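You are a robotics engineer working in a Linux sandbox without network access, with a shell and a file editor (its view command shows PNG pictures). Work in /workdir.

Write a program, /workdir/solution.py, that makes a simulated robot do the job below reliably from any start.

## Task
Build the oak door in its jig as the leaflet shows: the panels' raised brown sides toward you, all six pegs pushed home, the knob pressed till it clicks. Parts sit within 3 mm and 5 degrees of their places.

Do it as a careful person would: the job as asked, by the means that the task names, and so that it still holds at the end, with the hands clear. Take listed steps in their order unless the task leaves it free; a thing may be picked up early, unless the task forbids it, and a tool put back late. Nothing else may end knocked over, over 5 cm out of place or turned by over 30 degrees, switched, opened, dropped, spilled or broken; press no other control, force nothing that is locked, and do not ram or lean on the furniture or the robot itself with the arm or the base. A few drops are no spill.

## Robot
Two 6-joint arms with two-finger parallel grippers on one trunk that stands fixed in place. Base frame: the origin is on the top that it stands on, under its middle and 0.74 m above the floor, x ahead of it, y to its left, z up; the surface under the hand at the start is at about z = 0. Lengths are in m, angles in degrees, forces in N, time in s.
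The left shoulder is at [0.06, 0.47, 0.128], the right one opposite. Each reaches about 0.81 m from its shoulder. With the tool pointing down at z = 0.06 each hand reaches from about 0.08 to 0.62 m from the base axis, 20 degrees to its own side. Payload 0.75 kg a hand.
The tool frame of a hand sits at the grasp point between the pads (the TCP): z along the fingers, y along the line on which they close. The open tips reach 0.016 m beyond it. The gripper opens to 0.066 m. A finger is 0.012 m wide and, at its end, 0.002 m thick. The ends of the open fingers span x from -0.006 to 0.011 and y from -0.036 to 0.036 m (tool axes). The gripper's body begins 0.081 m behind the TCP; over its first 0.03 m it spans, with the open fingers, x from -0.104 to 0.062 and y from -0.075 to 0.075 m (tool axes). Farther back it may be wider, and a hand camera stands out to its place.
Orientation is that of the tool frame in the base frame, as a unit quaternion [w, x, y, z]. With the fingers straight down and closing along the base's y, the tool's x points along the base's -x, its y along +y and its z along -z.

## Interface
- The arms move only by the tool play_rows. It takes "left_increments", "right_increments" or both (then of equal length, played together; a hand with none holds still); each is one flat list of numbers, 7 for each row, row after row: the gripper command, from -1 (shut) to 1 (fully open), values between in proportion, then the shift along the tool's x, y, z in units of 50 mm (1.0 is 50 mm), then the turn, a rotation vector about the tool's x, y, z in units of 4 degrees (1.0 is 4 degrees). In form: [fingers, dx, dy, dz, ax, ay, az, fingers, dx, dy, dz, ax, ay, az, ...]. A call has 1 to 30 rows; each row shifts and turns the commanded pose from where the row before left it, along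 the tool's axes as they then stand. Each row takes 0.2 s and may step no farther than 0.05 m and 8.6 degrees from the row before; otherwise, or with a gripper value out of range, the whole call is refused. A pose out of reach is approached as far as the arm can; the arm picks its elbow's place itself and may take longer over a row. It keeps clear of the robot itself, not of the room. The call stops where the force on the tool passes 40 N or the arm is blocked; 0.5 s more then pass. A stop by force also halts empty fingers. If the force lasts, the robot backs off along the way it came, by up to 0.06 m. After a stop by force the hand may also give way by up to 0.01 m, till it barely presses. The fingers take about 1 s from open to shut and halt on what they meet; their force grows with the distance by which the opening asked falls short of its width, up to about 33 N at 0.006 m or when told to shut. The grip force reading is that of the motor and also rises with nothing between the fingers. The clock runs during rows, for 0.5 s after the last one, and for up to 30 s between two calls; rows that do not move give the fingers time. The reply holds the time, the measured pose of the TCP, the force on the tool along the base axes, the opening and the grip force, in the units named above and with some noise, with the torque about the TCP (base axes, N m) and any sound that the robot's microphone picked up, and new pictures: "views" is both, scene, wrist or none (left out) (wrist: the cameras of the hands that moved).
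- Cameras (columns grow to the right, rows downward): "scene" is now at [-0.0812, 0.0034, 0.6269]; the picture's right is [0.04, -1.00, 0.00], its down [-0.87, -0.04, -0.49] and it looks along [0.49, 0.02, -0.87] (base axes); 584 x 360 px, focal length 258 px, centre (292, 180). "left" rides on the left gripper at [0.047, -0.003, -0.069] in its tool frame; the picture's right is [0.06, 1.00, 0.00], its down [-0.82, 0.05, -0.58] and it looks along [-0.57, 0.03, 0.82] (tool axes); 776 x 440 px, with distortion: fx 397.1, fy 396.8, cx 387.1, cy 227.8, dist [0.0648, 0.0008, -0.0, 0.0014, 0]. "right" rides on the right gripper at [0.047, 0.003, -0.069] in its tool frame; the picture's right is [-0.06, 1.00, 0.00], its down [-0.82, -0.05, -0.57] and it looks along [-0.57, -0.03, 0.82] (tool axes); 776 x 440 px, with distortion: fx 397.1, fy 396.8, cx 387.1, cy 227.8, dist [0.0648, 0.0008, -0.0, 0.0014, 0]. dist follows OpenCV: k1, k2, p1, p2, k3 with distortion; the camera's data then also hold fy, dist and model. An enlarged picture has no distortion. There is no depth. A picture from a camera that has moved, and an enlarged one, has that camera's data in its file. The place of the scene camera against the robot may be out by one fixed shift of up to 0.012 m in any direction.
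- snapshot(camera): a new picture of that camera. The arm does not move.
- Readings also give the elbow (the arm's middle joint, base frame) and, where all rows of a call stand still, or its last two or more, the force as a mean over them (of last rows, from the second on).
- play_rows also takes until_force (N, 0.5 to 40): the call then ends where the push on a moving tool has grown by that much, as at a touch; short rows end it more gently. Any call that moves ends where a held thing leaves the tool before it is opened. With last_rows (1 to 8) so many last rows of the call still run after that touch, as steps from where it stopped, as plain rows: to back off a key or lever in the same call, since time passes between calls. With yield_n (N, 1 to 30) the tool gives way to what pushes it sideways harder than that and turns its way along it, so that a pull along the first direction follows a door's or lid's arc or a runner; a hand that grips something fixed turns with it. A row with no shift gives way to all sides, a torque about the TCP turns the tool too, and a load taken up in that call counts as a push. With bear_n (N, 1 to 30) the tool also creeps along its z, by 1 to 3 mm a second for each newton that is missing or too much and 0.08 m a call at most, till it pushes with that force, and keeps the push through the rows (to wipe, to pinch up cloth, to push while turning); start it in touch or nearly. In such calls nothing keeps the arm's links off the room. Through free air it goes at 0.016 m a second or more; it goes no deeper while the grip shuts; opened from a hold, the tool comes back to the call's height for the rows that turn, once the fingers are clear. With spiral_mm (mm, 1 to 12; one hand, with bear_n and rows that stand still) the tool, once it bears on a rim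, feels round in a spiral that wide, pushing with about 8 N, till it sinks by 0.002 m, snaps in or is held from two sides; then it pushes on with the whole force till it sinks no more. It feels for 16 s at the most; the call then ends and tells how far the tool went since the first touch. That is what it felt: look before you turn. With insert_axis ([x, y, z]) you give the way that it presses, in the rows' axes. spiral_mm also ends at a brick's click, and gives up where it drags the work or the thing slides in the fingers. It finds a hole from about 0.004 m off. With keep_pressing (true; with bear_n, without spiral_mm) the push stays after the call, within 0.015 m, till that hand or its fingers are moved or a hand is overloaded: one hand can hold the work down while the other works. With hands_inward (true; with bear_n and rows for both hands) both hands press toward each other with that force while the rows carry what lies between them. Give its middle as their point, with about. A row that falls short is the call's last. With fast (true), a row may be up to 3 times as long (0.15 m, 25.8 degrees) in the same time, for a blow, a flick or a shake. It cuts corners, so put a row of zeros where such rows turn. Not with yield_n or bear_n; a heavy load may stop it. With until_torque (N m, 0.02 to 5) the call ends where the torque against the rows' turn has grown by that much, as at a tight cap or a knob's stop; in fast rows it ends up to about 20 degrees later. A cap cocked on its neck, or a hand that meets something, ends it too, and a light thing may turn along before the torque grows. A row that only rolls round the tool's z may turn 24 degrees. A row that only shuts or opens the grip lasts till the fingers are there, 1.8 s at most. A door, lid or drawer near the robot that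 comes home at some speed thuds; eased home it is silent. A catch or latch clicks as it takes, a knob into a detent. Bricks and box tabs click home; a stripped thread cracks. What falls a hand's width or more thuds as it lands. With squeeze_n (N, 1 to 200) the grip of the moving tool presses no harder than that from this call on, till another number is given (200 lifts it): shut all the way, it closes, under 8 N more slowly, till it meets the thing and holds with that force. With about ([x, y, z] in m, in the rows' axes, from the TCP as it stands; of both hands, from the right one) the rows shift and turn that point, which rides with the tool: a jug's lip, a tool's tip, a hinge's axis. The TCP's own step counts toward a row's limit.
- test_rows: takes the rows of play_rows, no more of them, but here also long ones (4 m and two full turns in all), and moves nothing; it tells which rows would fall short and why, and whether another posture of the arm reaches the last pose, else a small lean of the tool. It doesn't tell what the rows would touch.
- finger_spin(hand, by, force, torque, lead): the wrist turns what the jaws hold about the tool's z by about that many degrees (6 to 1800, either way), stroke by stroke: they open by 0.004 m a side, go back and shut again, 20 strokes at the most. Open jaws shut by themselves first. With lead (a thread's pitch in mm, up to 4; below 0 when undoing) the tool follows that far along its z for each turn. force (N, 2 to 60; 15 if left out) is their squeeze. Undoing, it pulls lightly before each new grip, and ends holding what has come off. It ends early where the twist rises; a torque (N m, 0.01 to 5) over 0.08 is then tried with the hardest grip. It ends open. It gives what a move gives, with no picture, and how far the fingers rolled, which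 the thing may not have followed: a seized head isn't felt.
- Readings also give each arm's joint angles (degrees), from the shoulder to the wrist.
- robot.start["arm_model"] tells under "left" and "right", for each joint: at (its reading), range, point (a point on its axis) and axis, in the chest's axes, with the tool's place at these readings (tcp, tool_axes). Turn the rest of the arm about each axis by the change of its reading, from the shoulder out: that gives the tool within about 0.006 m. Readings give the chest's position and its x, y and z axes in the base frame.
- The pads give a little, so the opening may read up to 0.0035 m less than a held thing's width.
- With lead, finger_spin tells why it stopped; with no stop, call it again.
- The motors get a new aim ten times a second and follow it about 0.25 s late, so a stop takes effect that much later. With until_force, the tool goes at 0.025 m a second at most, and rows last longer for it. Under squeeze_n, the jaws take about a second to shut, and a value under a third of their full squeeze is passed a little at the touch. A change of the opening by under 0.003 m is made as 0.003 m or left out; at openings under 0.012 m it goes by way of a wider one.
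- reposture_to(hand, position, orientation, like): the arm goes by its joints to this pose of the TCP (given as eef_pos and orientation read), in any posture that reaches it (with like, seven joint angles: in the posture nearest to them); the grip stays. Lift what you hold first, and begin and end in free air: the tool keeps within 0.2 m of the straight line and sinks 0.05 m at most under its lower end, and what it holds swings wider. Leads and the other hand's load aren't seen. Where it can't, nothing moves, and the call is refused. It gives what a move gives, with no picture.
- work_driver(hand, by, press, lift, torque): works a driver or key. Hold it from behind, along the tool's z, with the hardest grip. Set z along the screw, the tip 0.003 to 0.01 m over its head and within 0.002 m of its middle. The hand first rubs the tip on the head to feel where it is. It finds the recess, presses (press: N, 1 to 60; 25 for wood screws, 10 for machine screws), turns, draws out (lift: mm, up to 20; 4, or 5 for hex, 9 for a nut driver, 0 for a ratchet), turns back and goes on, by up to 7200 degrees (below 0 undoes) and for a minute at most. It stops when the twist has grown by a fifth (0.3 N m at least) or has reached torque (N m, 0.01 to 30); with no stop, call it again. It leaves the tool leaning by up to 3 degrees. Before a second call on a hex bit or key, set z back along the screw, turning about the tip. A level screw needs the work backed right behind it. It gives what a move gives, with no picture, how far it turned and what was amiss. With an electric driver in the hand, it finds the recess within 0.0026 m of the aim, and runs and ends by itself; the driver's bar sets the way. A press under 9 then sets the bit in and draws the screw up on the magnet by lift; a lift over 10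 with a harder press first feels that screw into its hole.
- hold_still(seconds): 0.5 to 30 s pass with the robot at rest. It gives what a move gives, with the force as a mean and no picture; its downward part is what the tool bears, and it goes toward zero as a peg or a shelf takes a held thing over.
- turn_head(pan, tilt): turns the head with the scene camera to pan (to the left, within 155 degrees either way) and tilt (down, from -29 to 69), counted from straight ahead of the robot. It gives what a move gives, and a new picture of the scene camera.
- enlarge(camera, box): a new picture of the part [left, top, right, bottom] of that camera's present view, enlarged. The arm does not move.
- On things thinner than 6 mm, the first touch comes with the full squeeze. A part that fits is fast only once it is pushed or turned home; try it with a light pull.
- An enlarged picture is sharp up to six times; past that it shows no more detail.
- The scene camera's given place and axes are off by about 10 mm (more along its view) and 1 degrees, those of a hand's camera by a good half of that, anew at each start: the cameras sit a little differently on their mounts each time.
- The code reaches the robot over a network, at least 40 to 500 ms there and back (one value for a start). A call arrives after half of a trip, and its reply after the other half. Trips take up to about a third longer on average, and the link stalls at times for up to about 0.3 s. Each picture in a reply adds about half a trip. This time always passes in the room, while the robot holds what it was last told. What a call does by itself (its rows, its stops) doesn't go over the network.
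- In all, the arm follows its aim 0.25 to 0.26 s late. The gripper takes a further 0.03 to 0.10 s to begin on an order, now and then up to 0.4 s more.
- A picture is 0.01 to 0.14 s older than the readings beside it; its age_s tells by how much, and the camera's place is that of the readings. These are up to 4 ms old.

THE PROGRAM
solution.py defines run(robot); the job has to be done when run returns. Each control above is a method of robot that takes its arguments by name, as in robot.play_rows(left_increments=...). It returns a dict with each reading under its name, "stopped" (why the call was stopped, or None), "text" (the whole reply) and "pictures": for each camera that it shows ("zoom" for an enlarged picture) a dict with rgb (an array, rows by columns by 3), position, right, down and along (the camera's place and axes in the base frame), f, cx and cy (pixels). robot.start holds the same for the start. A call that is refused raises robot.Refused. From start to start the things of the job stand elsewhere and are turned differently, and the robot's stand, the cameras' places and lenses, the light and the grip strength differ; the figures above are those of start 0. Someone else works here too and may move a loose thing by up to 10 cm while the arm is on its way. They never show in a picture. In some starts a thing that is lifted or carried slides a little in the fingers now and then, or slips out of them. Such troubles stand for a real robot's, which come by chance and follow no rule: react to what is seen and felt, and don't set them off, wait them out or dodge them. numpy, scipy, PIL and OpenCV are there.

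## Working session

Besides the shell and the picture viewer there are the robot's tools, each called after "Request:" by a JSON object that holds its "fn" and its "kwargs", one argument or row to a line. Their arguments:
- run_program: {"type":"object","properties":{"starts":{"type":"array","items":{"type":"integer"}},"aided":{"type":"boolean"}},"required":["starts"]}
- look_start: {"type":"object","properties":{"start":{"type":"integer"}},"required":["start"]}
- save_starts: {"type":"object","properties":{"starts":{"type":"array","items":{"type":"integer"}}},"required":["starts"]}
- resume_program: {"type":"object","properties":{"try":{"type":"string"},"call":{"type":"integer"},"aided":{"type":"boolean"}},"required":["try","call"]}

Start 0 reads:
time: 0.0
left_eef_pos: [0.3617, 0.211, 0.2327]
left_orientation: [-0.004, 0.0, 1.0, 0.004]
left_ft_force: [0.4, 0.4, 0.6]
left_moment: [-0.01, 0.0, 0.01]
left_opening: 0.0659
left_finger_force: 0.0
left_joint angles: [40.7, 8.0, 0.0, 79.0, 0.0, 93.7, 40.6]
left_elbow: [0.1361, 0.4041, 0.4171]
right_eef_pos: [0.3479, -0.0675, 0.2313]
right_orientation: [-0.004, -0.001, 1.0, -0.005]
right_ft_force: [0.0, -0.6, -0.2]
right_moment: [0.02, 0.0, -0.02]
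right_opening: 0.0659
right_finger_force: 0.1
right_joint angles: [54.4, 31.7, 0.0, 43.1, 0.1, 106.1, 54.3]
right_elbow: [0.1809, -0.3012, 0.352]
chest position: [-0.0002, 0.0001, 0.128]
chest axes: [[1.0, 0.0004, 0.0], [-0.0004, 1.0, 0.0], [0.0, 0.0, 1.0]]
head pan, tilt: [2.5, 60.9]
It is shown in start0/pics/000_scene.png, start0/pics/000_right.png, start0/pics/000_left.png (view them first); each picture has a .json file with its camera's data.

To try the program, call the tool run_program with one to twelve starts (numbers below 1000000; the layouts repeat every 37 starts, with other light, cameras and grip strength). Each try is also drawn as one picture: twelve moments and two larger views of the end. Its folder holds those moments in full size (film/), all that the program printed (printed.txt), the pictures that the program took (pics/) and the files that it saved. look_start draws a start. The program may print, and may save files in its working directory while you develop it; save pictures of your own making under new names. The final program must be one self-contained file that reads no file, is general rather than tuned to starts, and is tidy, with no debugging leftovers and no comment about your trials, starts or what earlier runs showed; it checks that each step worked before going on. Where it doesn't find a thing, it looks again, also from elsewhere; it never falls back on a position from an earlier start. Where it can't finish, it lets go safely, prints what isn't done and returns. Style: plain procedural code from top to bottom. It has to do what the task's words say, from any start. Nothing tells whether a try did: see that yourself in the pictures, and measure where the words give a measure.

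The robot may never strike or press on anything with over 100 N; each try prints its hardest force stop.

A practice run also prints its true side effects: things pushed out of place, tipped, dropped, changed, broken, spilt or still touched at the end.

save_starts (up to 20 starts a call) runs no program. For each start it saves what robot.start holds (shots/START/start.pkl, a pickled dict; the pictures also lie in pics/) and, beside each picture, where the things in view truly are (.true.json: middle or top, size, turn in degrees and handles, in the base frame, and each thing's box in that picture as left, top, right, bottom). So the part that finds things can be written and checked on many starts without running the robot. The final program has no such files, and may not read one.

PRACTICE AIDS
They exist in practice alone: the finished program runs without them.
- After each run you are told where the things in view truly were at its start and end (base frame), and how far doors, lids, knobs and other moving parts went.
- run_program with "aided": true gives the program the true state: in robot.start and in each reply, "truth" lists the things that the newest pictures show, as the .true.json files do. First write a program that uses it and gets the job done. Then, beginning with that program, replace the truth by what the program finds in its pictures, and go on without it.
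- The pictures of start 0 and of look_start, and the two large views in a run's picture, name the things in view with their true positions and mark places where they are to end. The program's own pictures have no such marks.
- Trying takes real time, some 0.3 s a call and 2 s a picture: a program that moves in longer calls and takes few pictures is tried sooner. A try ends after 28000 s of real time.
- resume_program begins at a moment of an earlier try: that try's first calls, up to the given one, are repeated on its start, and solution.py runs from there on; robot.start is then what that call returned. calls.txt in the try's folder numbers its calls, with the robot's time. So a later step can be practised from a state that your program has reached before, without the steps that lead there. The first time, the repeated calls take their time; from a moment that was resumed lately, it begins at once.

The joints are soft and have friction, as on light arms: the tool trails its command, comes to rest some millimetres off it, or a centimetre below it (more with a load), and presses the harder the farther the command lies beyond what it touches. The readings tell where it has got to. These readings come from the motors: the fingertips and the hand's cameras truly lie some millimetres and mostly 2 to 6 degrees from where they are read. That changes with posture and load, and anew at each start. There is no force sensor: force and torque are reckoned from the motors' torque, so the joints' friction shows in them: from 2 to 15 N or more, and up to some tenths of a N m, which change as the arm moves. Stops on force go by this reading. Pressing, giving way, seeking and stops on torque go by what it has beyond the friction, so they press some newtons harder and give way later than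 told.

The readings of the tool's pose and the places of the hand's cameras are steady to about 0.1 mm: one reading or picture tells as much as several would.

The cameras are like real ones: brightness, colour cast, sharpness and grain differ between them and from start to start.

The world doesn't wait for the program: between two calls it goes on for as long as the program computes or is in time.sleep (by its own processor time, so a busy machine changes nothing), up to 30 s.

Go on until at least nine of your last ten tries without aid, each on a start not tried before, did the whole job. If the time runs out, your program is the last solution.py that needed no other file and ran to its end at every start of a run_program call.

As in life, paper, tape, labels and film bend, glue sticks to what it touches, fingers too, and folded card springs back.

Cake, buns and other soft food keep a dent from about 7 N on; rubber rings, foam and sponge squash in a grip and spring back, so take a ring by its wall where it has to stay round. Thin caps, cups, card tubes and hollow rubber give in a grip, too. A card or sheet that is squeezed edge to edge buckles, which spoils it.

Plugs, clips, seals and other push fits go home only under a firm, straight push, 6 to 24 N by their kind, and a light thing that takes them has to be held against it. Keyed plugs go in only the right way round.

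```bash
cd /workdir; ls -laR . | head -60; cat start0/pics/*.json; nproc; free -g; python3 -c "import sys,numpy,scipy,cv2,PIL; print(sys.version,numpy.__version__,scipy.__version__,cv2.__version__,PIL.__version__)"
```

```text
.:
total 16
drwxr-xr-x  4 agent agent 4096 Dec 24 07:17 .
drwxr-xr-x 22 root  root  4096 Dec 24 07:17 ..
drwxr-xr-x  2 agent agent 4096 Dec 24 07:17 pics
drwxr-xr-x  3 agent agent 4096 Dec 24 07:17 start0

./pics:
total 8
drwxr-xr-x 2 agent agent 4096 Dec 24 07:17 .
drwxr-xr-x 4 agent agent 4096 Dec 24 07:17 ..

./start0:
total 12
drwxr-xr-x 3 agent agent 4096 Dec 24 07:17 .
drwxr-xr-x 4 agent agent 4096 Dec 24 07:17 ..
drwxr-xr-x 2 agent agent 4096 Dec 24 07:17 pics

./start0/pics:
total 1100
drwxr-xr-x 2 agent agent   4096 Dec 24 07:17 .
drwxr-xr-x 3 agent agent   4096 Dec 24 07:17 ..
-rw-r--r-- 1 agent agent    270 Jan  1  1970 000_left.json
-rw-r--r-- 1 agent agent 375099 Jan  1  1970 000_left.png
-rw-r--r-- 1 agent agent    275 Jan  1  1970 000_right.json
-rw-r--r-- 1 agent agent 379473 Jan  1  1970 000_right.png
-rw-r--r-- 1 agent agent    198 Jan  1  1970 000_scene.json
-rw-r--r-- 1 agent agent 346813 Jan  1  1970 000_scene.png
{"position": [0.315, 0.2082, 0.3009], "right": [-0.0603, 0.9982, 0.0095], "down": [0.8219, 0.0443, 0.568], "along": [0.5665, 0.0421, -0.823], "f": 397.1, "cx": 387.1, "cy": 227.8, "fy": 396.8, "dist": [0.0648, 0.0008, -0.0, 0.0014, 0], "model": "radial", "age_s": 0.033}{"position": [0.3019, -0.0637, 0.2996], "right": [0.0575, 0.9983, -0.0113], "down": [0.8224, -0.0409, 0.5675], "along": [0.566, -0.0419, -0.8233], "f": 397.1, "cx": 387.1, "cy": 227.8, "fy": 396.8, "dist": [0.0648, 0.0008, -0.0, 0.0014, 0], "model": "radial", "age_s": 0.039}{"position": [-0.0812, 0.0034, 0.6269], "right": [0.0436, -0.999, 0.0], "down":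 [-0.8727, -0.0381, -0.4868], "along": [0.4863, 0.0212, -0.8735], "f": 258.5, "cx": 292.0, "cy": 180.0, "age_s": 0.027}2
               total        used        free      shared  buff/cache   available
Mem:               3           0           3           0           0           3
Swap:              0           0           0
3.13.15 (main, Aug  5 2026, 12:25:43) [GCC 15.3.0] 2.3.5 1.16.1 4.12.0 12.3.0
```

View /workdir/start0/pics/000_scene.png

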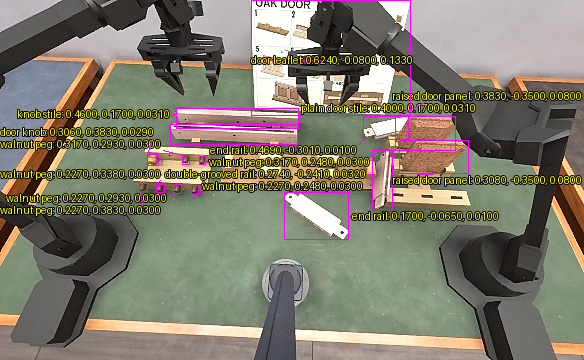

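View /workdir/start0/pics/000_right.png

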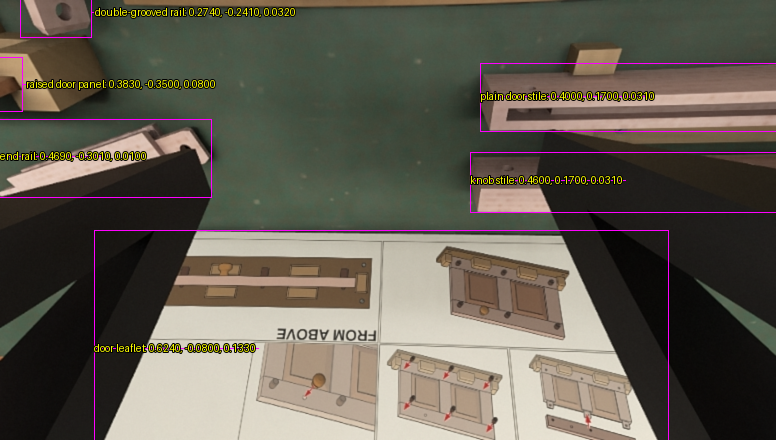

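View /workdir/start0/pics/000_left.png

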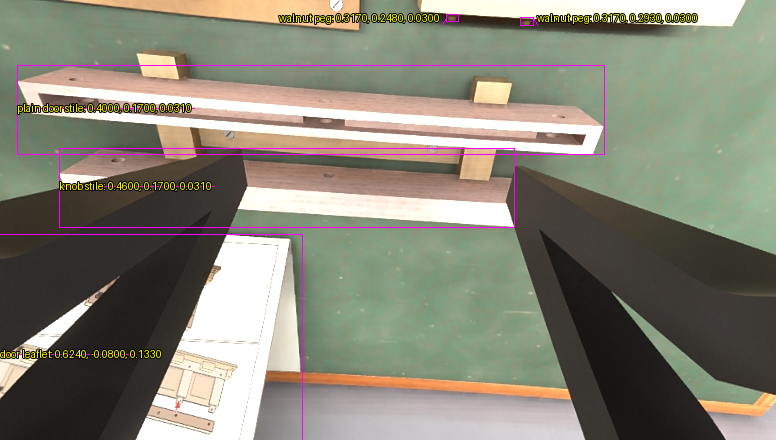

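Request:
{"fn": "save_starts", "kwargs": {
  "starts": [0,1,2,3,4,5,6,7,8,9,10,11,12,13,14,15,16,17,18,19]
}}

```text
shots/0: start.pkl, pics/000_scene.true.json, pics/000_right.true.json, pics/000_left.true.json
shots/1: start.pkl, pics/000_scene.true.json, pics/000_right.true.json, pics/000_left.true.json
shots/2: start.pkl, pics/000_scene.true.json, pics/000_right.true.json, pics/000_left.true.json
shots/3: start.pkl, pics/000_scene.true.json, pics/000_right.true.json, pics/000_left.true.json
shots/4: start.pkl, pics/000_scene.true.json, pics/000_right.true.json, pics/000_left.true.json
shots/5: start.pkl, pics/000_scene.true.json, pics/000_right.true.json, pics/000_left.true.json
shots/6: start.pkl, pics/000_scene.true.json, pics/000_right.true.json, pics/000_left.true.json
shots/7: start.pkl, pics/000_scene.true.json, pics/000_right.true.json, pics/000_left.true.json
shots/8: start.pkl, pics/000_scene.true.json, pics/000_right.true.json, pics/000_left.true.json
shots/9: start.pkl, pics/000_scene.true.json, pics/000_right.true.json, pics/000_left.true.json
shots/10: start.pkl, pics/000_scene.true.json, pics/000_right.true.json, pics/000_left.true.json
shots/11: start.pkl, pics/000_scene.true.json, pics/000_right.true.json, pics/000_left.true.json
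shots/12: start.pkl, pics/000_scene.true.json, pics/000_right.true.json, pics/000_left.true.json
shots/13: start.pkl, pics/000_scene.true.json, pics/000_right.true.json, pics/000_left.true.json
shots/14: start.pkl, pics/000_scene.true.json, pics/000_right.true.json, pics/000_left.true.json
shots/15: start.pkl, pics/000_scene.true.json, pics/000_right.true.json, pics/000_left.true.json
shots/16: start.pkl, pics/000_scene.true.json, pics/000_right.true.json, pics/000_left.true.json
shots/17: start.pkl, pics/000_scene.true.json, pics/000_right.true.json, pics/000_left.true.json
shots/18: start.pkl, pics/000_scene.true.json, pics/000_right.true.json, pics/000_left.true.json
shots/19: start.pkl, pics/000_scene.true.json, pics/000_right.true.json, pics/000_left.true.json
```

Request:
{"fn": "look_start", "kwargs": {
  "start": 1
}}

```text
time: 0.0
left_eef_pos: [0.34, 0.0988, 0.2316]
left_orientation: [-0.005, 0.001, 1.0, 0.005]
left_ft_force: [-0.9, -0.4, -0.2]
left_moment: [0.02, -0.01, 0.01]
left_opening: 0.0659
left_finger_force: 0.0
left_joint angles: [52.9, 23.1, 0.0, 57.2, 0.1, 100.5, 52.8]
left_elbow: [0.164, 0.3319, 0.3811]
right_eef_pos: [0.3317, -0.1231, 0.2325]
right_orientation: [-0.004, -0.001, 1.0, -0.004]
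right_ft_force: [0.1, 0.9, 0.1]
right_moment: [0.01, 0.0, -0.02]
right_opening: 0.0659
right_finger_force: 0.0
right_joint angles: [51.9, 17.1, 0.0, 66.2, 0.1, 97.5, 51.8]
right_elbow: [0.1499, -0.3561, 0.3969]
chest position: [0.0002, -0.0001, 0.1279]
chest axes: [[1.0, 0.0, 0.0], [0.0, 1.0, 0.0], [0.0, 0.0, 1.0]]
head pan, tilt: [-5.0, 56.8]
pictures: runs/002_start1/pics/000_scene.png, runs/002_start1/pics/000_right.png, runs/002_start1/pics/000_left.png
```

```bash
cd /workdir; ls -R shots/0 runs; cat shots/0/pics/000_scene.true.json; echo; python3 -c "
import pickle
d=pickle.load(open('shots/0/start.pkl','rb'))
for k,v in d.items():
    if k=='pictures':
        for c,p in v.items(): print(c,{a:(b.shape if a=='rgb' else b) for a,b in p.items()})
    else: print(k,':',v)
"
```

```text
runs:
002_start1

runs/002_start1:
pics

runs/002_start1/pics:
000_left.json
000_left.png
000_right.json
000_right.png
000_scene.json
000_scene.png

shots/0:
pics
start.pkl

shots/0/pics:
000_left.json
000_left.png
000_left.true.json
000_right.json
000_right.png
000_right.true.json
000_scene.json
000_scene.png
000_scene.true.json
{"time_s": 0.0, "things": [{"name": "plain door stile", "centre": [0.4, 0.17, 0.031], "size": [0.36, 0.019, 0.045], "yaw": -90.0, "tilt": 0, "foot_top_z": [0.008, 0.053], "box": [170, 124, 297, 144]}, {"name": "knob stile", "centre": [0.46, 0.17, 0.031], "size": [0.36, 0.045, 0.019], "yaw": -90.0, "tilt": 90, "foot_top_z": [0.008, 0.053], "box": [176, 108, 298, 128]}, {"name": "end rail", "centre": [0.17, -0.065, 0.01], "size": [0.045, 0.019, 0.181], "yaw": 146.0, "tilt": 90, "foot_top_z": [0.0, 0.019], "box": [284, 192, 348, 239]}, {"name": "double-grooved rail", "centre": [0.274, -0.241, 0.032], "size": [0.045, 0.019, 0.181], "yaw": 90.0, "tilt": 94, "foot_top_z":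 [0.001, 0.063], "box": [372, 150, 392, 209]}, {"name": "end rail", "centre": [0.469, -0.301, 0.01], "size": [0.045, 0.019, 0.181], "yaw": -161.0, "tilt": 90, "foot_top_z": [0.0, 0.019], "box": [363, 116, 408, 139]}, {"name": "raised door panel", "centre": [0.308, -0.35, 0.08], "size": [0.128, 0.014, 0.141], "yaw": -90.0, "tilt": 0, "foot_top_z": [0.009, 0.15], "box": [399, 140, 468, 173]}, {"name": "raised door panel", "centre": [0.383, -0.35, 0.08], "size": [0.128, 0.014, 0.141], "yaw": -90.0, "tilt": 0, "foot_top_z": [0.009, 0.15], "box": [395, 116, 455, 150]}, {"name": "walnut peg", "centre": [0.227, 0.248, 0.03], "size": [0.015, 0.015, 0.042], "yaw": -90.0, "tilt": 92, "foot_top_z": [0.021, 0.038], "box": [191, 185, 198, 194]}, {"name": "walnut peg", "centre": [0.227, 0.293, 0.03], "size": [0.015, 0.015, 0.042], "yaw": -90.0, "tilt": 92, "foot_top_z": [0.021, 0.038], "box": [173, 184, 181, 193]}, {"name": "walnut peg", "centre": [0.227, 0.338, 0.03], "size": [0.015, 0.015, 0.042], "yaw": -90.0, "tilt": 92, "foot_top_z": [0.021, 0.038], "box": [156, 184, 164, 192]}, {"name": "walnut peg", "centre": [0.227, 0.383, 0.03], "size": [0.015, 0.015, 0.042], "yaw": -90.0, "tilt": 92, "foot_top_z": [0.021, 0.038], "box": [139, 183, 147, 191]}, {"name": "walnut peg", "centre": [0.317, 0.248, 0.03], "size": [0.015, 0.015, 0.042], "yaw": -90.0, "tilt": 92, "foot_top_z": [0.021, 0.038], "box": [199, 156, 205, 164]}, {"name": "walnut peg", "centre": [0.317, 0.293, 0.03], "size": [0.015, 0.015, 0.042], "yaw": -90.0, "tilt": 92, "foot_top_z": [0.021, 0.038], "box": [182, 155, 189, 164]}, {"name": "door knob", "centre": [0.306, 0.383, 0.029], "size": [0.026, 0.026, 0.037], "yaw": -90.0, "tilt": 96, "foot_top_z": [0.014, 0.044], "box": [147, 154, 158, 165]}, {"name": "door leaflet", "centre":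 [0.624, -0.08, 0.133], "size": [0.42, 0.193, 0.265], "yaw": -90.0, "tilt": 0, "foot_top_z": [0.0, 0.265], "box": [251, 0, 410, 115]}]}
stopped : None
text : time: 0.0
left_eef_pos: [0.3617, 0.211, 0.2327]
left_orientation: [-0.004, 0.0, 1.0, 0.004]
left_ft_force: [0.4, 0.4, 0.6]
left_moment: [-0.01, 0.0, 0.01]
left_opening: 0.0659
left_finger_force: 0.0
left_joint angles: [40.7, 8.0, 0.0, 79.0, 0.0, 93.7, 40.6]
left_elbow: [0.1361, 0.4041, 0.4171]
right_eef_pos: [0.3479, -0.0675, 0.2313]
right_orientation: [-0.004, -0.001, 1.0, -0.005]
right_ft_force: [0.0, -0.6, -0.2]
right_moment: [0.02, 0.0, -0.02]
right_opening: 0.0659
right_finger_force: 0.1
right_joint angles: [54.4, 31.7, 0.0, 43.1, 0.1, 106.1, 54.3]
right_elbow: [0.1809, -0.3012, 0.352]
chest position: [-0.0002, 0.0001, 0.128]
chest axes: [[1.0, 0.0004, 0.0], [-0.0004, 1.0, 0.0], [0.0, 0.0, 1.0]]
head pan, tilt: [2.5, 60.9]
time : 0.0
left_eef_pos : [0.3617, 0.211, 0.2327]
left_orientation : [-0.004, 0.0, 1.0, 0.004]
left_ft_force : [0.4, 0.4, 0.6]
left_moment : [-0.01, 0.0, 0.01]
left_opening : 0.0659
left_finger_force : 0.0
left_joint angles : [40.7, 8.0, 0.0, 79.0, 0.0, 93.7, 40.6]
left_elbow : [0.1361, 0.4041, 0.4171]
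right_eef_pos : [0.3479, -0.0675, 0.2313]
right_orientation : [-0.004, -0.001, 1.0, -0.005]
right_ft_force : [0.0, -0.6, -0.2]
right_moment : [0.02, 0.0, -0.02]
right_opening : 0.0659
right_finger_force : 0.1
right_joint angles : [54.4, 31.7, 0.0, 43.1, 0.1, 106.1, 54.3]
right_elbow : [0.1809, -0.3012, 0.352]
chest position : [-0.0002, 0.0001, 0.128]
chest axes : [[1.0, 0.0004, 0.0], [-0.0004, 1.0, 0.0], [0.0, 0.0, 1.0]]
head pan, tilt : [2.5, 60.9]
scene {'position': array([-0.0812,  0.0034,  0.6269]), 'right': array([ 0.0436, -0.999 ,  0.    ]), 'down': array([-0.8727, -0.0381, -0.4868]), 'along': array([ 0.4863,  0.0212, -0.8735]), 'f': 258.5, 'cx': 292.0, 'cy': 180.0, 'age_s': 0.027, 'rgb': (360, 584, 3)}
right {'position': array([ 0.3019, -0.0637,  0.2996]), 'right': array([ 0.0575,  0.9983, -0.0113]), 'down': array([ 0.8224, -0.0409,  0.5675]), 'along': array([ 0.566 , -0.0419, -0.8233]), 'f': 397.1, 'cx': 387.1, 'cy': 227.8, 'fy': 396.8, 'dist': array([ 0.0648,  0.0008, -0.    ,  0.0014,  0.    ]), 'model': 'radial', 'age_s': 0.039, 'rgb': (440, 776, 3)}
left {'position': array([0.315 , 0.2082, 0.3009]), 'right': array([-0.0603,  0.9982,  0.0095]), 'down': array([0.8219, 0.0443, 0.568 ]), 'along': array([ 0.5665,  0.0421, -0.823 ]), 'f': 397.1, 'cx': 387.1, 'cy': 227.8, 'fy': 396.8, 'dist': array([ 0.0648,  0.0008, -0.    ,  0.0014,  0.    ]), 'model': 'radial', 'age_s': 0.033, 'rgb': (440, 776, 3)}
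arm_model : {'left': {'at': [40.68, 7.99, 0.0, 79.03, -0.03, 93.7, 40.62], 'range': [[-175.0, 175.0], [-104.0, 70.0], [0.0, 0.0], [2.0, 178.0], [-175.0, 175.0], [-105.0, 126.0], [-175.0, 175.0]], 'point': [[0.06, 0.47, -0.048], [0.06, 0.47, 0.0], [0.06, 0.47, 0.0], [0.1364, 0.4044, 0.2888], [0.2878, 0.2742, 0.2993], [0.3636, 0.2091, 0.3045], [0.3626, 0.21, 0.1997]], 'axis': [[0.0, 0.0, -1.0], [0.6518, 0.7584, 0.0], [0.0, 0.0, 0.0], [0.6518, 0.7584, 0.0], [-0.7574, 0.6509, -0.052], [0.6518, 0.7584, 0.0006], [0.0091, -0.0087, 0.9999]], 'slides': [False, False, False, False, False, False, False], 'tcp': [0.3618, 0.2108, 0.1047], 'tool_axes': [[-1.0, 0.0001, 0.0083], [0.0002, 1.0, 0.0087], [-0.0083, 0.0087, -0.9999]]}, 'right': {'at': [54.41, 31.67, 0.0, 43.07, 0.08, 106.1, 54.29], 'range': [[-175.0, 175.0], [-104.0, 70.0], [0.0, 0.0], [2.0, 178.0], [-175.0, 175.0], [-105.0, 126.0], [-175.0, 175.0]], 'point': [[0.06, -0.47, -0.048], [0.06, -0.47, 0.0], [0.06, -0.47, 0.0], [0.1812, -0.3007, 0.2241], [0.2935, -0.1438, 0.2767], [0.3496, -0.0654, 0.3031], [0.3486, -0.0665, 0.1983]], 'axis': [[0.0, 0.0, 1.0], [-0.8132, 0.582, 0.0], [0.0, 0.0, 0.0], [-0.8132, 0.582, 0.0], [0.5615, 0.7845, 0.2632], [-0.8134, 0.5817, 0.0014], [-0.0097, -0.0111, -0.9999]], 'slides': [False, False, False, False, False, False, False], 'tcp': [0.3478, -0.0676, 0.1033], 'tool_axes': [[-1.0, -0.0016, 0.0089], [-0.0017, 0.9999, -0.0111], [-0.0089, -0.0111, -0.9999]]}}
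```

View /workdir/runs/002_start1/pics/000_scene.png

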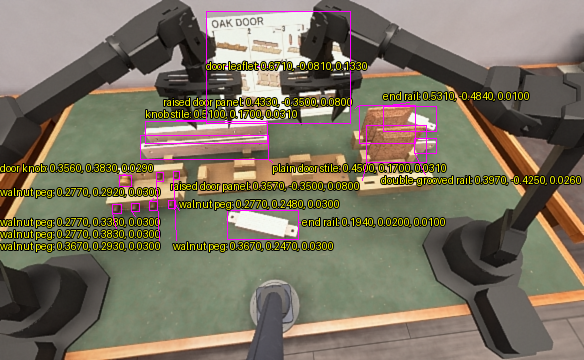

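```bash
cd /workdir; mkdir -p v; cat > tab.py <<'E'
import json,sys
for s in range(int(sys.argv[1]),int(sys.argv[2])):
    d=json.load(open(f'shots/{s}/pics/000_scene.true.json'))
    c=json.load(open(f'shots/{s}/pics/000_scene.json'))
    print('---',s,c['position'],c['f'])
    for t in d['things']:
        if 'peg' in t['name'] and s>1: continue
        print('  ',t['name'],t['centre'],t['size'],t['yaw'],t['tilt'],t['foot_top_z'])
E
python3 tab.py 0 20
python3 -c "
from PIL import Image
ims=[Image.open(f'shots/{s}/pics/000_scene.png') for s in range(0,4)]
W=Image.new('RGB',(584*2,720))
for i,m in enumerate(ims): W.paste(m,((i%2)*584,(i//2)*360))
W.resize((584*3,1080),Image.LANCZOS).save('v/a.png')
"
```

```text
--- 0 [-0.0812, 0.0034, 0.6269] 258.5
   plain door stile [0.4, 0.17, 0.031] [0.36, 0.019, 0.045] -90.0 0 [0.008, 0.053]
   knob stile [0.46, 0.17, 0.031] [0.36, 0.045, 0.019] -90.0 90 [0.008, 0.053]
   end rail [0.17, -0.065, 0.01] [0.045, 0.019, 0.181] 146.0 90 [0.0, 0.019]
   double-grooved rail [0.274, -0.241, 0.032] [0.045, 0.019, 0.181] 90.0 94 [0.001, 0.063]
   end rail [0.469, -0.301, 0.01] [0.045, 0.019, 0.181] -161.0 90 [0.0, 0.019]
   raised door panel [0.308, -0.35, 0.08] [0.128, 0.014, 0.141] -90.0 0 [0.009, 0.15]
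   raised door panel [0.383, -0.35, 0.08] [0.128, 0.014, 0.141] -90.0 0 [0.009, 0.15]
   walnut peg [0.227, 0.248, 0.03] [0.015, 0.015, 0.042] -90.0 92 [0.021, 0.038]
   walnut peg [0.227, 0.293, 0.03] [0.015, 0.015, 0.042] -90.0 92 [0.021, 0.038]
   walnut peg [0.227, 0.338, 0.03] [0.015, 0.015, 0.042] -90.0 92 [0.021, 0.038]
   walnut peg [0.227, 0.383, 0.03] [0.015, 0.015, 0.042] -90.0 92 [0.021, 0.038]
   walnut peg [0.317, 0.248, 0.03] [0.015, 0.015, 0.042] -90.0 92 [0.021, 0.038]
   walnut peg [0.317, 0.293, 0.03] [0.015, 0.015, 0.042] -90.0 92 [0.021, 0.038]
   door knob [0.306, 0.383, 0.029] [0.026, 0.026, 0.037] -90.0 96 [0.014, 0.044]
   door leaflet [0.624, -0.08, 0.133] [0.42, 0.193, 0.265] -90.0 0 [0.0, 0.265]
--- 1 [-0.0753, -0.0074, 0.6326] 258.9
   plain door stile [0.45, 0.17, 0.031] [0.36, 0.019, 0.045] -90.0 0 [0.008, 0.053]
   knob stile [0.51, 0.17, 0.031] [0.36, 0.045, 0.019] -90.0 90 [0.008, 0.053]
   end rail [0.531, -0.484, 0.01] [0.045, 0.019, 0.181] -37.0 90 [0.0, 0.019]
   double-grooved rail [0.397, -0.425, 0.026] [0.045, 0.019, 0.181] 90.0 87 [-0.002, 0.054]
   end rail [0.194, 0.02, 0.01] [0.045, 0.019, 0.181] -20.0 90 [0.0, 0.019]
   raised door panel [0.357, -0.35, 0.08] [0.128, 0.014, 0.141] -90.0 1 [0.009, 0.15]
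   raised door panel [0.433, -0.35, 0.08] [0.128, 0.014, 0.141] -90.0 0 [0.009, 0.15]
   walnut peg [0.277, 0.248, 0.03] [0.015, 0.015, 0.042] -90.0 92 [0.021, 0.038]
   walnut peg [0.277, 0.292, 0.03] [0.015, 0.015, 0.042] -90.0 92 [0.021, 0.038]
   walnut peg [0.277, 0.338, 0.03] [0.015, 0.015, 0.042] -90.0 92 [0.021, 0.038]
   walnut peg [0.277, 0.383, 0.03] [0.015, 0.015, 0.042] -90.0 92 [0.021, 0.038]
   walnut peg [0.367, 0.247, 0.03] [0.015, 0.015, 0.042] -90.0 92 [0.021, 0.038]
   walnut peg [0.367, 0.293, 0.03] [0.015, 0.015, 0.042] -90.0 92 [0.021, 0.038]
   door knob [0.356, 0.383, 0.029] [0.026, 0.026, 0.037] -90.0 96 [0.014, 0.044]
   door leaflet [0.671, -0.081, 0.133] [0.42, 0.193, 0.265] -87.0 0 [0.0, 0.265]
--- 2 [-0.0696, -0.0045, 0.6386] 252.0
   plain door stile [0.45, 0.22, 0.031] [0.36, 0.019, 0.045] -90.0 0 [0.008, 0.053]
   knob stile [0.51, 0.22, 0.031] [0.36, 0.045, 0.019] -90.0 90 [0.008, 0.053]
   double-grooved rail [0.205, -0.299, 0.029] [0.045, 0.019, 0.181] -105.0 74 [-0.008, 0.065]
   end rail [0.197, -0.019, 0.01] [0.045, 0.019, 0.181] -2.0 90 [0.0, 0.019]
   raised door panel [0.358, -0.3, 0.08] [0.128, 0.014, 0.141] -90.0 0 [0.009, 0.15]
   raised door panel [0.433, -0.3, 0.08] [0.128, 0.014, 0.141] -90.0 0 [0.009, 0.15]
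   door knob [0.356, 0.433, 0.029] [0.026, 0.026, 0.037] -90.0 96 [0.014, 0.044]
   door leaflet [0.663, -0.006, 0.133] [0.42, 0.193, 0.265] -91.0 0 [0.0, 0.265]
--- 3 [-0.0839, -0.002, 0.6246] 225.6
   plain door stile [0.4, 0.176, 0.031] [0.36, 0.019, 0.045] -90.0 0 [0.008, 0.053]
   knob stile [0.46, 0.17, 0.031] [0.36, 0.045, 0.019] -90.0 90 [0.008, 0.053]
   end rail [0.079, -0.259, 0.01] [0.045, 0.019, 0.181] -23.0 90 [0.0, 0.019]
   double-grooved rail [0.417, -0.236, 0.012] [0.045, 0.019, 0.181] -118.0 87 [-0.001, 0.026]
   end rail [0.434, -0.072, 0.01] [0.045, 0.019, 0.181] 139.0 90 [0.0, 0.019]
   raised door panel [0.308, -0.35, 0.08] [0.128, 0.014, 0.141] -90.0 0 [0.009, 0.15]
   raised door panel [0.383, -0.35, 0.08] [0.128, 0.014, 0.141] -90.0 0 [0.009, 0.15]
   door knob [0.306, 0.383, 0.029] [0.026, 0.026, 0.037] -90.0 96 [0.014, 0.044]
   door leaflet [0.624, -0.08, 0.133] [0.42, 0.193, 0.265] -90.0 0 [0.0, 0.265]
--- 4 [-0.0763, -0.0211, 0.6341] 240.4
   plain door stile [0.45, 0.12, 0.031] [0.36, 0.019, 0.045] -90.0 0 [0.008, 0.053]
   knob stile [0.51, 0.12, 0.031] [0.36, 0.045, 0.019] -90.0 90 [0.008, 0.053]
   end rail [0.234, -0.559, 0.01] [0.045, 0.019, 0.181] -134.0 90 [0.0, 0.019]
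   double-grooved rail [0.338, -0.394, 0.095] [0.045, 0.019, 0.181] -90.0 10 [0.005, 0.186]
   end rail [0.477, -0.164, 0.01] [0.045, 0.019, 0.181] -33.0 90 [0.0, 0.019]
   raised door panel [0.359, -0.4, 0.08] [0.128, 0.014, 0.141] -90.0 1 [0.009, 0.15]
   raised door panel [0.433, -0.4, 0.08] [0.128, 0.014, 0.141] -90.0 0 [0.009, 0.15]
   door knob [0.356, 0.333, 0.029] [0.026, 0.026, 0.037] -90.0 96 [0.014, 0.044]
   door leaflet [0.677, -0.134, 0.133] [0.42, 0.193, 0.265] -91.0 0 [0.0, 0.265]
--- 5 [-0.0745, -0.0233, 0.6365] 244.7
   plain door stile [0.45, 0.02, 0.031] [0.36, 0.019, 0.045] -90.0 0 [0.008, 0.053]
   knob stile [0.51, 0.02, 0.031] [0.36, 0.045, 0.019] -90.0 90 [0.008, 0.053]
   end rail [0.501, -0.378, 0.01] [0.045, 0.019, 0.181] -135.0 90 [0.0, 0.019]
   double-grooved rail [0.301, -0.348, 0.033] [0.045, 0.019, 0.181] 21.0 102 [-0.006, 0.071]
   end rail [0.142, -0.652, 0.01] [0.045, 0.019, 0.181] 23.0 90 [0.0, 0.019]
   raised door panel [0.358, -0.5, 0.08] [0.128, 0.014, 0.141] -90.0 0 [0.009, 0.15]
   raised door panel [0.433, -0.5, 0.08] [0.128, 0.014, 0.141] -90.0 0 [0.009, 0.15]
   door knob [0.356, 0.233, 0.029] [0.026, 0.026, 0.037] -90.0 96 [0.014, 0.044]
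   door leaflet [0.661, -0.158, 0.133] [0.42, 0.193, 0.265] -91.0 0 [0.0, 0.265]
--- 6 [-0.0819, -0.0095, 0.6268] 269.0
   plain door stile [0.4, 0.17, 0.031] [0.36, 0.019, 0.045] -90.0 0 [0.008, 0.053]
   knob stile [0.46, 0.17, 0.031] [0.36, 0.045, 0.019] -90.0 90 [0.008, 0.053]
   end rail [0.235, -0.213, 0.032] [0.045, 0.019, 0.181] -178.0 83 [-0.004, 0.067]
   double-grooved rail [0.082, -0.198, 0.01] [0.045, 0.019, 0.181] -21.0 90 [0.0, 0.019]
   end rail [0.077, -0.316, 0.017] [0.045, 0.019, 0.181] 58.0 90 [0.0, 0.034]
   raised door panel [0.308, -0.35, 0.08] [0.128, 0.014, 0.141] -90.0 0 [0.009, 0.15]
   raised door panel [0.383, -0.35, 0.08] [0.128, 0.014, 0.141] -90.0 0 [0.009, 0.15]
   door knob [0.306, 0.383, 0.029] [0.026, 0.026, 0.037] -90.0 96 [0.014, 0.044]
   door leaflet [0.61, -0.128, 0.133] [0.42, 0.193, 0.265] -89.0 0 [0.0, 0.265]
--- 7 [-0.0725, -0.0037, 0.6354] 295.9
   plain door stile [0.154, 0.107, 0.023] [0.36, 0.019, 0.045] -83.0 0 [0.0, 0.045]
   knob stile [0.46, 0.17, 0.031] [0.36, 0.045, 0.019] -90.0 90 [0.008, 0.053]
   end rail [0.47, -0.162, 0.01] [0.045, 0.019, 0.181] -23.0 90 [0.0, 0.019]
   double-grooved rail [0.393, -0.202, 0.01] [0.045, 0.019, 0.181] -30.0 90 [0.0, 0.019]
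   end rail [0.538, -0.32, 0.011] [0.045, 0.019, 0.181] 105.0 89 [0.0, 0.023]
   raised door panel [0.308, -0.35, 0.08] [0.128, 0.014, 0.141] -90.0 0 [0.009, 0.15]
   raised door panel [0.383, -0.35, 0.08] [0.128, 0.014, 0.141] -90.0 0 [0.009, 0.15]
   door knob [0.306, 0.383, 0.029] [0.026, 0.026, 0.037] -90.0 96 [0.014, 0.044]
   door leaflet [0.624, -0.08, 0.133] [0.42, 0.193, 0.265] -90.0 0 [0.0, 0.265]
--- 8 [-0.0828, 0.0029, 0.6255] 271.0
   plain door stile [0.185, 0.291, 0.023] [0.36, 0.019, 0.045] -90.0 0 [0.0, 0.045]
   knob stile [0.51, 0.32, 0.031] [0.36, 0.045, 0.019] -90.0 90 [0.008, 0.053]
   end rail [0.265, -0.136, 0.044] [0.045, 0.019, 0.181] 111.0 90 [0.034, 0.053]
   double-grooved rail [0.141, -0.292, 0.01] [0.045, 0.019, 0.181] 14.0 90 [0.0, 0.019]
   end rail [0.12, -0.098, 0.01] [0.045, 0.019, 0.181] -9.0 90 [0.0, 0.019]
   raised door panel [0.358, -0.2, 0.08] [0.128, 0.014, 0.141] -90.0 0 [0.009, 0.15]
   raised door panel [0.433, -0.2, 0.08] [0.128, 0.014, 0.141] -90.0 0 [0.009, 0.15]
   door knob [0.356, 0.533, 0.029] [0.026, 0.026, 0.037] -90.0 96 [0.014, 0.044]
--- 9 [-0.0834, 0.0035, 0.6251] 233.5
   plain door stile [0.409, 0.398, 0.023] [0.36, 0.019, 0.045] 92.0 0 [0.0, 0.045]
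   knob stile [0.51, 0.32, 0.031] [0.36, 0.045, 0.019] -90.0 90 [0.008, 0.053]
   end rail [0.159, 0.175, 0.01] [0.045, 0.019, 0.181] 5.0 90 [0.0, 0.019]
   double-grooved rail [0.249, -0.031, 0.01] [0.045, 0.019, 0.181] -17.0 90 [0.0, 0.019]
   end rail [0.458, -0.334, 0.01] [0.045, 0.019, 0.181] -107.0 90 [0.0, 0.019]
   raised door panel [0.358, -0.2, 0.08] [0.128, 0.014, 0.141] -90.0 0 [0.009, 0.15]
   raised door panel [0.433, -0.2, 0.08] [0.128, 0.014, 0.141] -90.0 0 [0.009, 0.15]
   door knob [0.356, 0.533, 0.029] [0.026, 0.026, 0.037] -90.0 96 [0.014, 0.044]
--- 10 [-0.0734, 0.0019, 0.6343] 234.9
   plain door stile [0.45, 0.22, 0.031] [0.36, 0.019, 0.045] -90.0 0 [0.008, 0.053]
   knob stile [0.51, 0.22, 0.031] [0.36, 0.045, 0.019] -90.0 90 [0.008, 0.053]
   double-grooved rail [0.219, -0.057, 0.01] [0.045, 0.019, 0.181] 169.0 90 [0.0, 0.019]
   end rail [0.473, -0.203, 0.012] [0.045, 0.019, 0.181] 70.0 92 [-0.001, 0.026]
   raised door panel [0.358, -0.3, 0.08] [0.128, 0.014, 0.141] -90.0 0 [0.009, 0.15]
   raised door panel [0.433, -0.3, 0.08] [0.128, 0.014, 0.141] -90.0 0 [0.009, 0.15]
   door knob [0.356, 0.433, 0.029] [0.026, 0.026, 0.037] -90.0 96 [0.014, 0.044]
   door leaflet [0.674, -0.03, 0.133] [0.42, 0.193, 0.265] -90.0 0 [0.0, 0.265]
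--- 11 [-0.0822, -0.0061, 0.6261] 239.3
   plain door stile [0.4, 0.17, 0.031] [0.36, 0.019, 0.045] -90.0 0 [0.008, 0.053]
   knob stile [0.46, 0.17, 0.031] [0.36, 0.045, 0.019] -90.0 90 [0.008, 0.053]
   end rail [0.468, -0.248, 0.01] [0.045, 0.019, 0.181] -148.0 90 [0.0, 0.019]
   double-grooved rail [0.15, -0.052, 0.01] [0.045, 0.019, 0.181] -151.0 90 [0.0, 0.019]
   end rail [0.406, -0.446, 0.081] [0.045, 0.019, 0.181] 39.0 28 [-0.004, 0.167]
   raised door panel [0.308, -0.35, 0.08] [0.128, 0.014, 0.141] -90.0 0 [0.009, 0.15]
   raised door panel [0.382, -0.349, 0.08] [0.128, 0.014, 0.141] -90.0 2 [0.009, 0.15]
   door knob [0.306, 0.383, 0.029] [0.026, 0.026, 0.037] -90.0 96 [0.014, 0.044]
   door leaflet [0.624, -0.08, 0.133] [0.42, 0.193, 0.265] -90.0 0 [0.0, 0.265]
--- 12 [-0.0766, -0.0136, 0.6322] 227.4
   plain door stile [0.271, 0.014, 0.023] [0.36, 0.019, 0.045] -91.0 0 [0.0, 0.045]
   knob stile [0.51, 0.22, 0.031] [0.36, 0.045, 0.019] -90.0 90 [0.008, 0.053]
   end rail [0.152, 0.1, 0.01] [0.045, 0.019, 0.181] -161.0 90 [0.0, 0.019]
   double-grooved rail [0.544, -0.391, 0.01] [0.045, 0.019, 0.181] 173.0 90 [0.0, 0.019]
   end rail [0.267, -0.228, 0.045] [0.045, 0.019, 0.181] 87.0 84 [0.025, 0.065]
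   raised door panel [0.358, -0.3, 0.08] [0.128, 0.014, 0.141] -90.0 0 [0.009, 0.15]
   raised door panel [0.433, -0.3, 0.08] [0.128, 0.014, 0.141] -90.0 0 [0.009, 0.15]
   door knob [0.356, 0.433, 0.029] [0.026, 0.026, 0.037] -90.0 96 [0.014, 0.044]
   door leaflet [0.673, -0.026, 0.133] [0.42, 0.193, 0.265] -88.0 0 [0.0, 0.265]
--- 13 [-0.0806, -0.0089, 0.6279] 295.5
   plain door stile [0.4, 0.22, 0.031] [0.36, 0.019, 0.045] -90.0 0 [0.008, 0.053]
   knob stile [0.46, 0.22, 0.031] [0.36, 0.045, 0.019] -90.0 90 [0.008, 0.053]
   end rail [0.453, -0.425, 0.01] [0.045, 0.019, 0.181] 163.0 90 [0.0, 0.019]
   double-grooved rail [0.066, -0.292, 0.01] [0.045, 0.019, 0.181] -15.0 90 [0.0, 0.019]
   end rail [0.335, -0.489, 0.01] [0.045, 0.019, 0.181] 49.0 90 [0.0, 0.019]
   raised door panel [0.308, -0.3, 0.08] [0.128, 0.014, 0.141] -90.0 0 [0.009, 0.15]
   raised door panel [0.383, -0.3, 0.08] [0.128, 0.014, 0.141] -90.0 0 [0.009, 0.15]
   door knob [0.306, 0.433, 0.029] [0.026, 0.026, 0.037] -90.0 96 [0.014, 0.044]
   door leaflet [0.592, -0.096, 0.133] [0.42, 0.193, 0.265] -93.0 0 [0.0, 0.265]
--- 14 [-0.0856, -0.0369, 0.6307] 258.6
   plain door stile [0.45, 0.02, 0.031] [0.36, 0.019, 0.045] -90.0 0 [0.008, 0.053]
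   knob stile [0.51, 0.02, 0.031] [0.36, 0.045, 0.019] -90.0 90 [0.008, 0.053]
   end rail [0.142, -0.144, 0.01] [0.045, 0.019, 0.181] -124.0 90 [0.0, 0.019]
   double-grooved rail [0.483, -0.296, 0.01] [0.045, 0.019, 0.181] 3.0 90 [0.0, 0.019]
   end rail [0.557, -0.547, 0.01] [0.045, 0.019, 0.181] 45.0 90 [0.0, 0.019]
   raised door panel [0.358, -0.5, 0.08] [0.128, 0.014, 0.141] -90.0 0 [0.009, 0.15]
   raised door panel [0.433, -0.5, 0.08] [0.128, 0.014, 0.141] -90.0 0 [0.009, 0.15]
   door knob [0.356, 0.233, 0.029] [0.026, 0.026, 0.037] -90.0 96 [0.014, 0.044]
   door leaflet [0.662, -0.198, 0.133] [0.42, 0.193, 0.265] -86.0 0 [0.0, 0.265]
--- 15 [-0.079, 0.0094, 0.6294] 245.2
   plain door stile [0.45, 0.27, 0.031] [0.36, 0.019, 0.045] -90.0 0 [0.008, 0.053]
   knob stile [0.51, 0.27, 0.031] [0.36, 0.045, 0.019] -90.0 90 [0.008, 0.053]
   end rail [0.202, 0.038, 0.01] [0.045, 0.019, 0.181] -56.0 90 [0.0, 0.019]
   double-grooved rail [0.456, -0.069, 0.01] [0.045, 0.019, 0.181] 170.0 90 [0.0, 0.019]
   end rail [0.536, -0.045, 0.01] [0.045, 0.019, 0.181] 178.0 90 [0.0, 0.019]
   raised door panel [0.358, -0.25, 0.08] [0.128, 0.014, 0.141] -90.0 0 [0.009, 0.15]
   raised door panel [0.433, -0.25, 0.08] [0.128, 0.014, 0.141] -90.0 0 [0.009, 0.15]
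   door knob [0.356, 0.483, 0.029] [0.026, 0.026, 0.037] -90.0 96 [0.014, 0.044]
--- 16 [-0.0879, 0.0173, 0.623] 294.2
   plain door stile [0.45, 0.32, 0.031] [0.36, 0.019, 0.045] -90.0 0 [0.008, 0.053]
   knob stile [0.51, 0.32, 0.031] [0.36, 0.045, 0.019] -90.0 90 [0.008, 0.053]
   end rail [0.488, 0.013, 0.01] [0.045, 0.019, 0.181] 42.0 90 [0.0, 0.019]
   double-grooved rail [0.135, -0.198, 0.01] [0.045, 0.019, 0.181] 163.0 90 [0.0, 0.019]
   end rail [0.131, 0.181, 0.01] [0.045, 0.019, 0.181] -163.0 90 [0.0, 0.019]
   raised door panel [0.358, -0.2, 0.08] [0.128, 0.014, 0.141] -90.0 0 [0.009, 0.15]
   raised door panel [0.433, -0.2, 0.08] [0.128, 0.014, 0.141] -90.0 0 [0.009, 0.15]
   door knob [0.356, 0.533, 0.029] [0.026, 0.026, 0.037] -90.0 96 [0.014, 0.044]
--- 17 [-0.0839, -0.0032, 0.6245] 232.7
   plain door stile [0.4, 0.17, 0.031] [0.36, 0.019, 0.045] -90.0 0 [0.008, 0.053]
   knob stile [0.46, 0.17, 0.031] [0.36, 0.045, 0.019] -90.0 90 [0.008, 0.053]
   end rail [0.357, -0.03, 0.044] [0.045, 0.019, 0.181] -145.0 63 [-0.008, 0.097]
   double-grooved rail [0.091, -0.275, 0.01] [0.045, 0.019, 0.181] 151.0 90 [0.0, 0.019]
   end rail [0.324, 0.003, 0.042] [0.045, 0.019, 0.181] -42.0 77 [0.006, 0.079]
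   raised door panel [0.308, -0.35, 0.08] [0.128, 0.014, 0.141] -90.0 0 [0.009, 0.15]
   raised door panel [0.383, -0.35, 0.08] [0.128, 0.014, 0.141] -90.0 0 [0.009, 0.15]
   door knob [0.306, 0.383, 0.029] [0.026, 0.026, 0.037] -90.0 96 [0.014, 0.044]
   door leaflet [0.62, -0.05, 0.133] [0.42, 0.193, 0.265] -93.0 0 [0.0, 0.265]
--- 18 [-0.0864, -0.0078, 0.6229] 277.9
   plain door stile [0.4, 0.17, 0.031] [0.36, 0.019, 0.045] -90.0 0 [0.008, 0.053]
   knob stile [0.46, 0.17, 0.031] [0.36, 0.045, 0.019] -90.0 90 [0.008, 0.053]
   end rail [0.454, -0.207, 0.01] [0.045, 0.019, 0.181] -171.0 90 [0.0, 0.019]
   double-grooved rail [0.07, -0.267, 0.01] [0.045, 0.019, 0.181] 14.0 90 [0.0, 0.019]
   end rail [0.433, -0.436, 0.01] [0.045, 0.019, 0.181] 136.0 90 [0.0, 0.019]
   raised door panel [0.308, -0.35, 0.08] [0.128, 0.014, 0.141] -90.0 0 [0.009, 0.15]
   raised door panel [0.383, -0.35, 0.08] [0.128, 0.014, 0.141] -90.0 0 [0.009, 0.15]
   door knob [0.306, 0.383, 0.029] [0.026, 0.026, 0.037] -90.0 96 [0.014, 0.044]
   door leaflet [0.616, -0.084, 0.133] [0.42, 0.193, 0.265] -87.0 0 [0.0, 0.265]
--- 19 [-0.0849, 0.0283, 0.6281] 226.9
   plain door stile [0.45, 0.32, 0.031] [0.36, 0.019, 0.045] -90.0 0 [0.008, 0.053]
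   knob stile [0.51, 0.32, 0.031] [0.36, 0.045, 0.019] -90.0 90 [0.008, 0.053]
   end rail [0.149, 0.144, 0.01] [0.045, 0.019, 0.181] 73.0 90 [0.0, 0.019]
   double-grooved rail [0.192, -0.039, 0.01] [0.045, 0.019, 0.181] 163.0 90 [0.0, 0.019]
   end rail [0.476, -0.094, 0.01] [0.045, 0.019, 0.181] -164.0 90 [0.0, 0.019]
   raised door panel [0.358, -0.2, 0.08] [0.128, 0.014, 0.141] -90.0 0 [0.009, 0.15]
   raised door panel [0.433, -0.2, 0.08] [0.128, 0.014, 0.141] -90.0 0 [0.009, 0.15]
   door knob [0.356, 0.533, 0.029] [0.026, 0.026, 0.037] -90.0 96 [0.014, 0.044]
```

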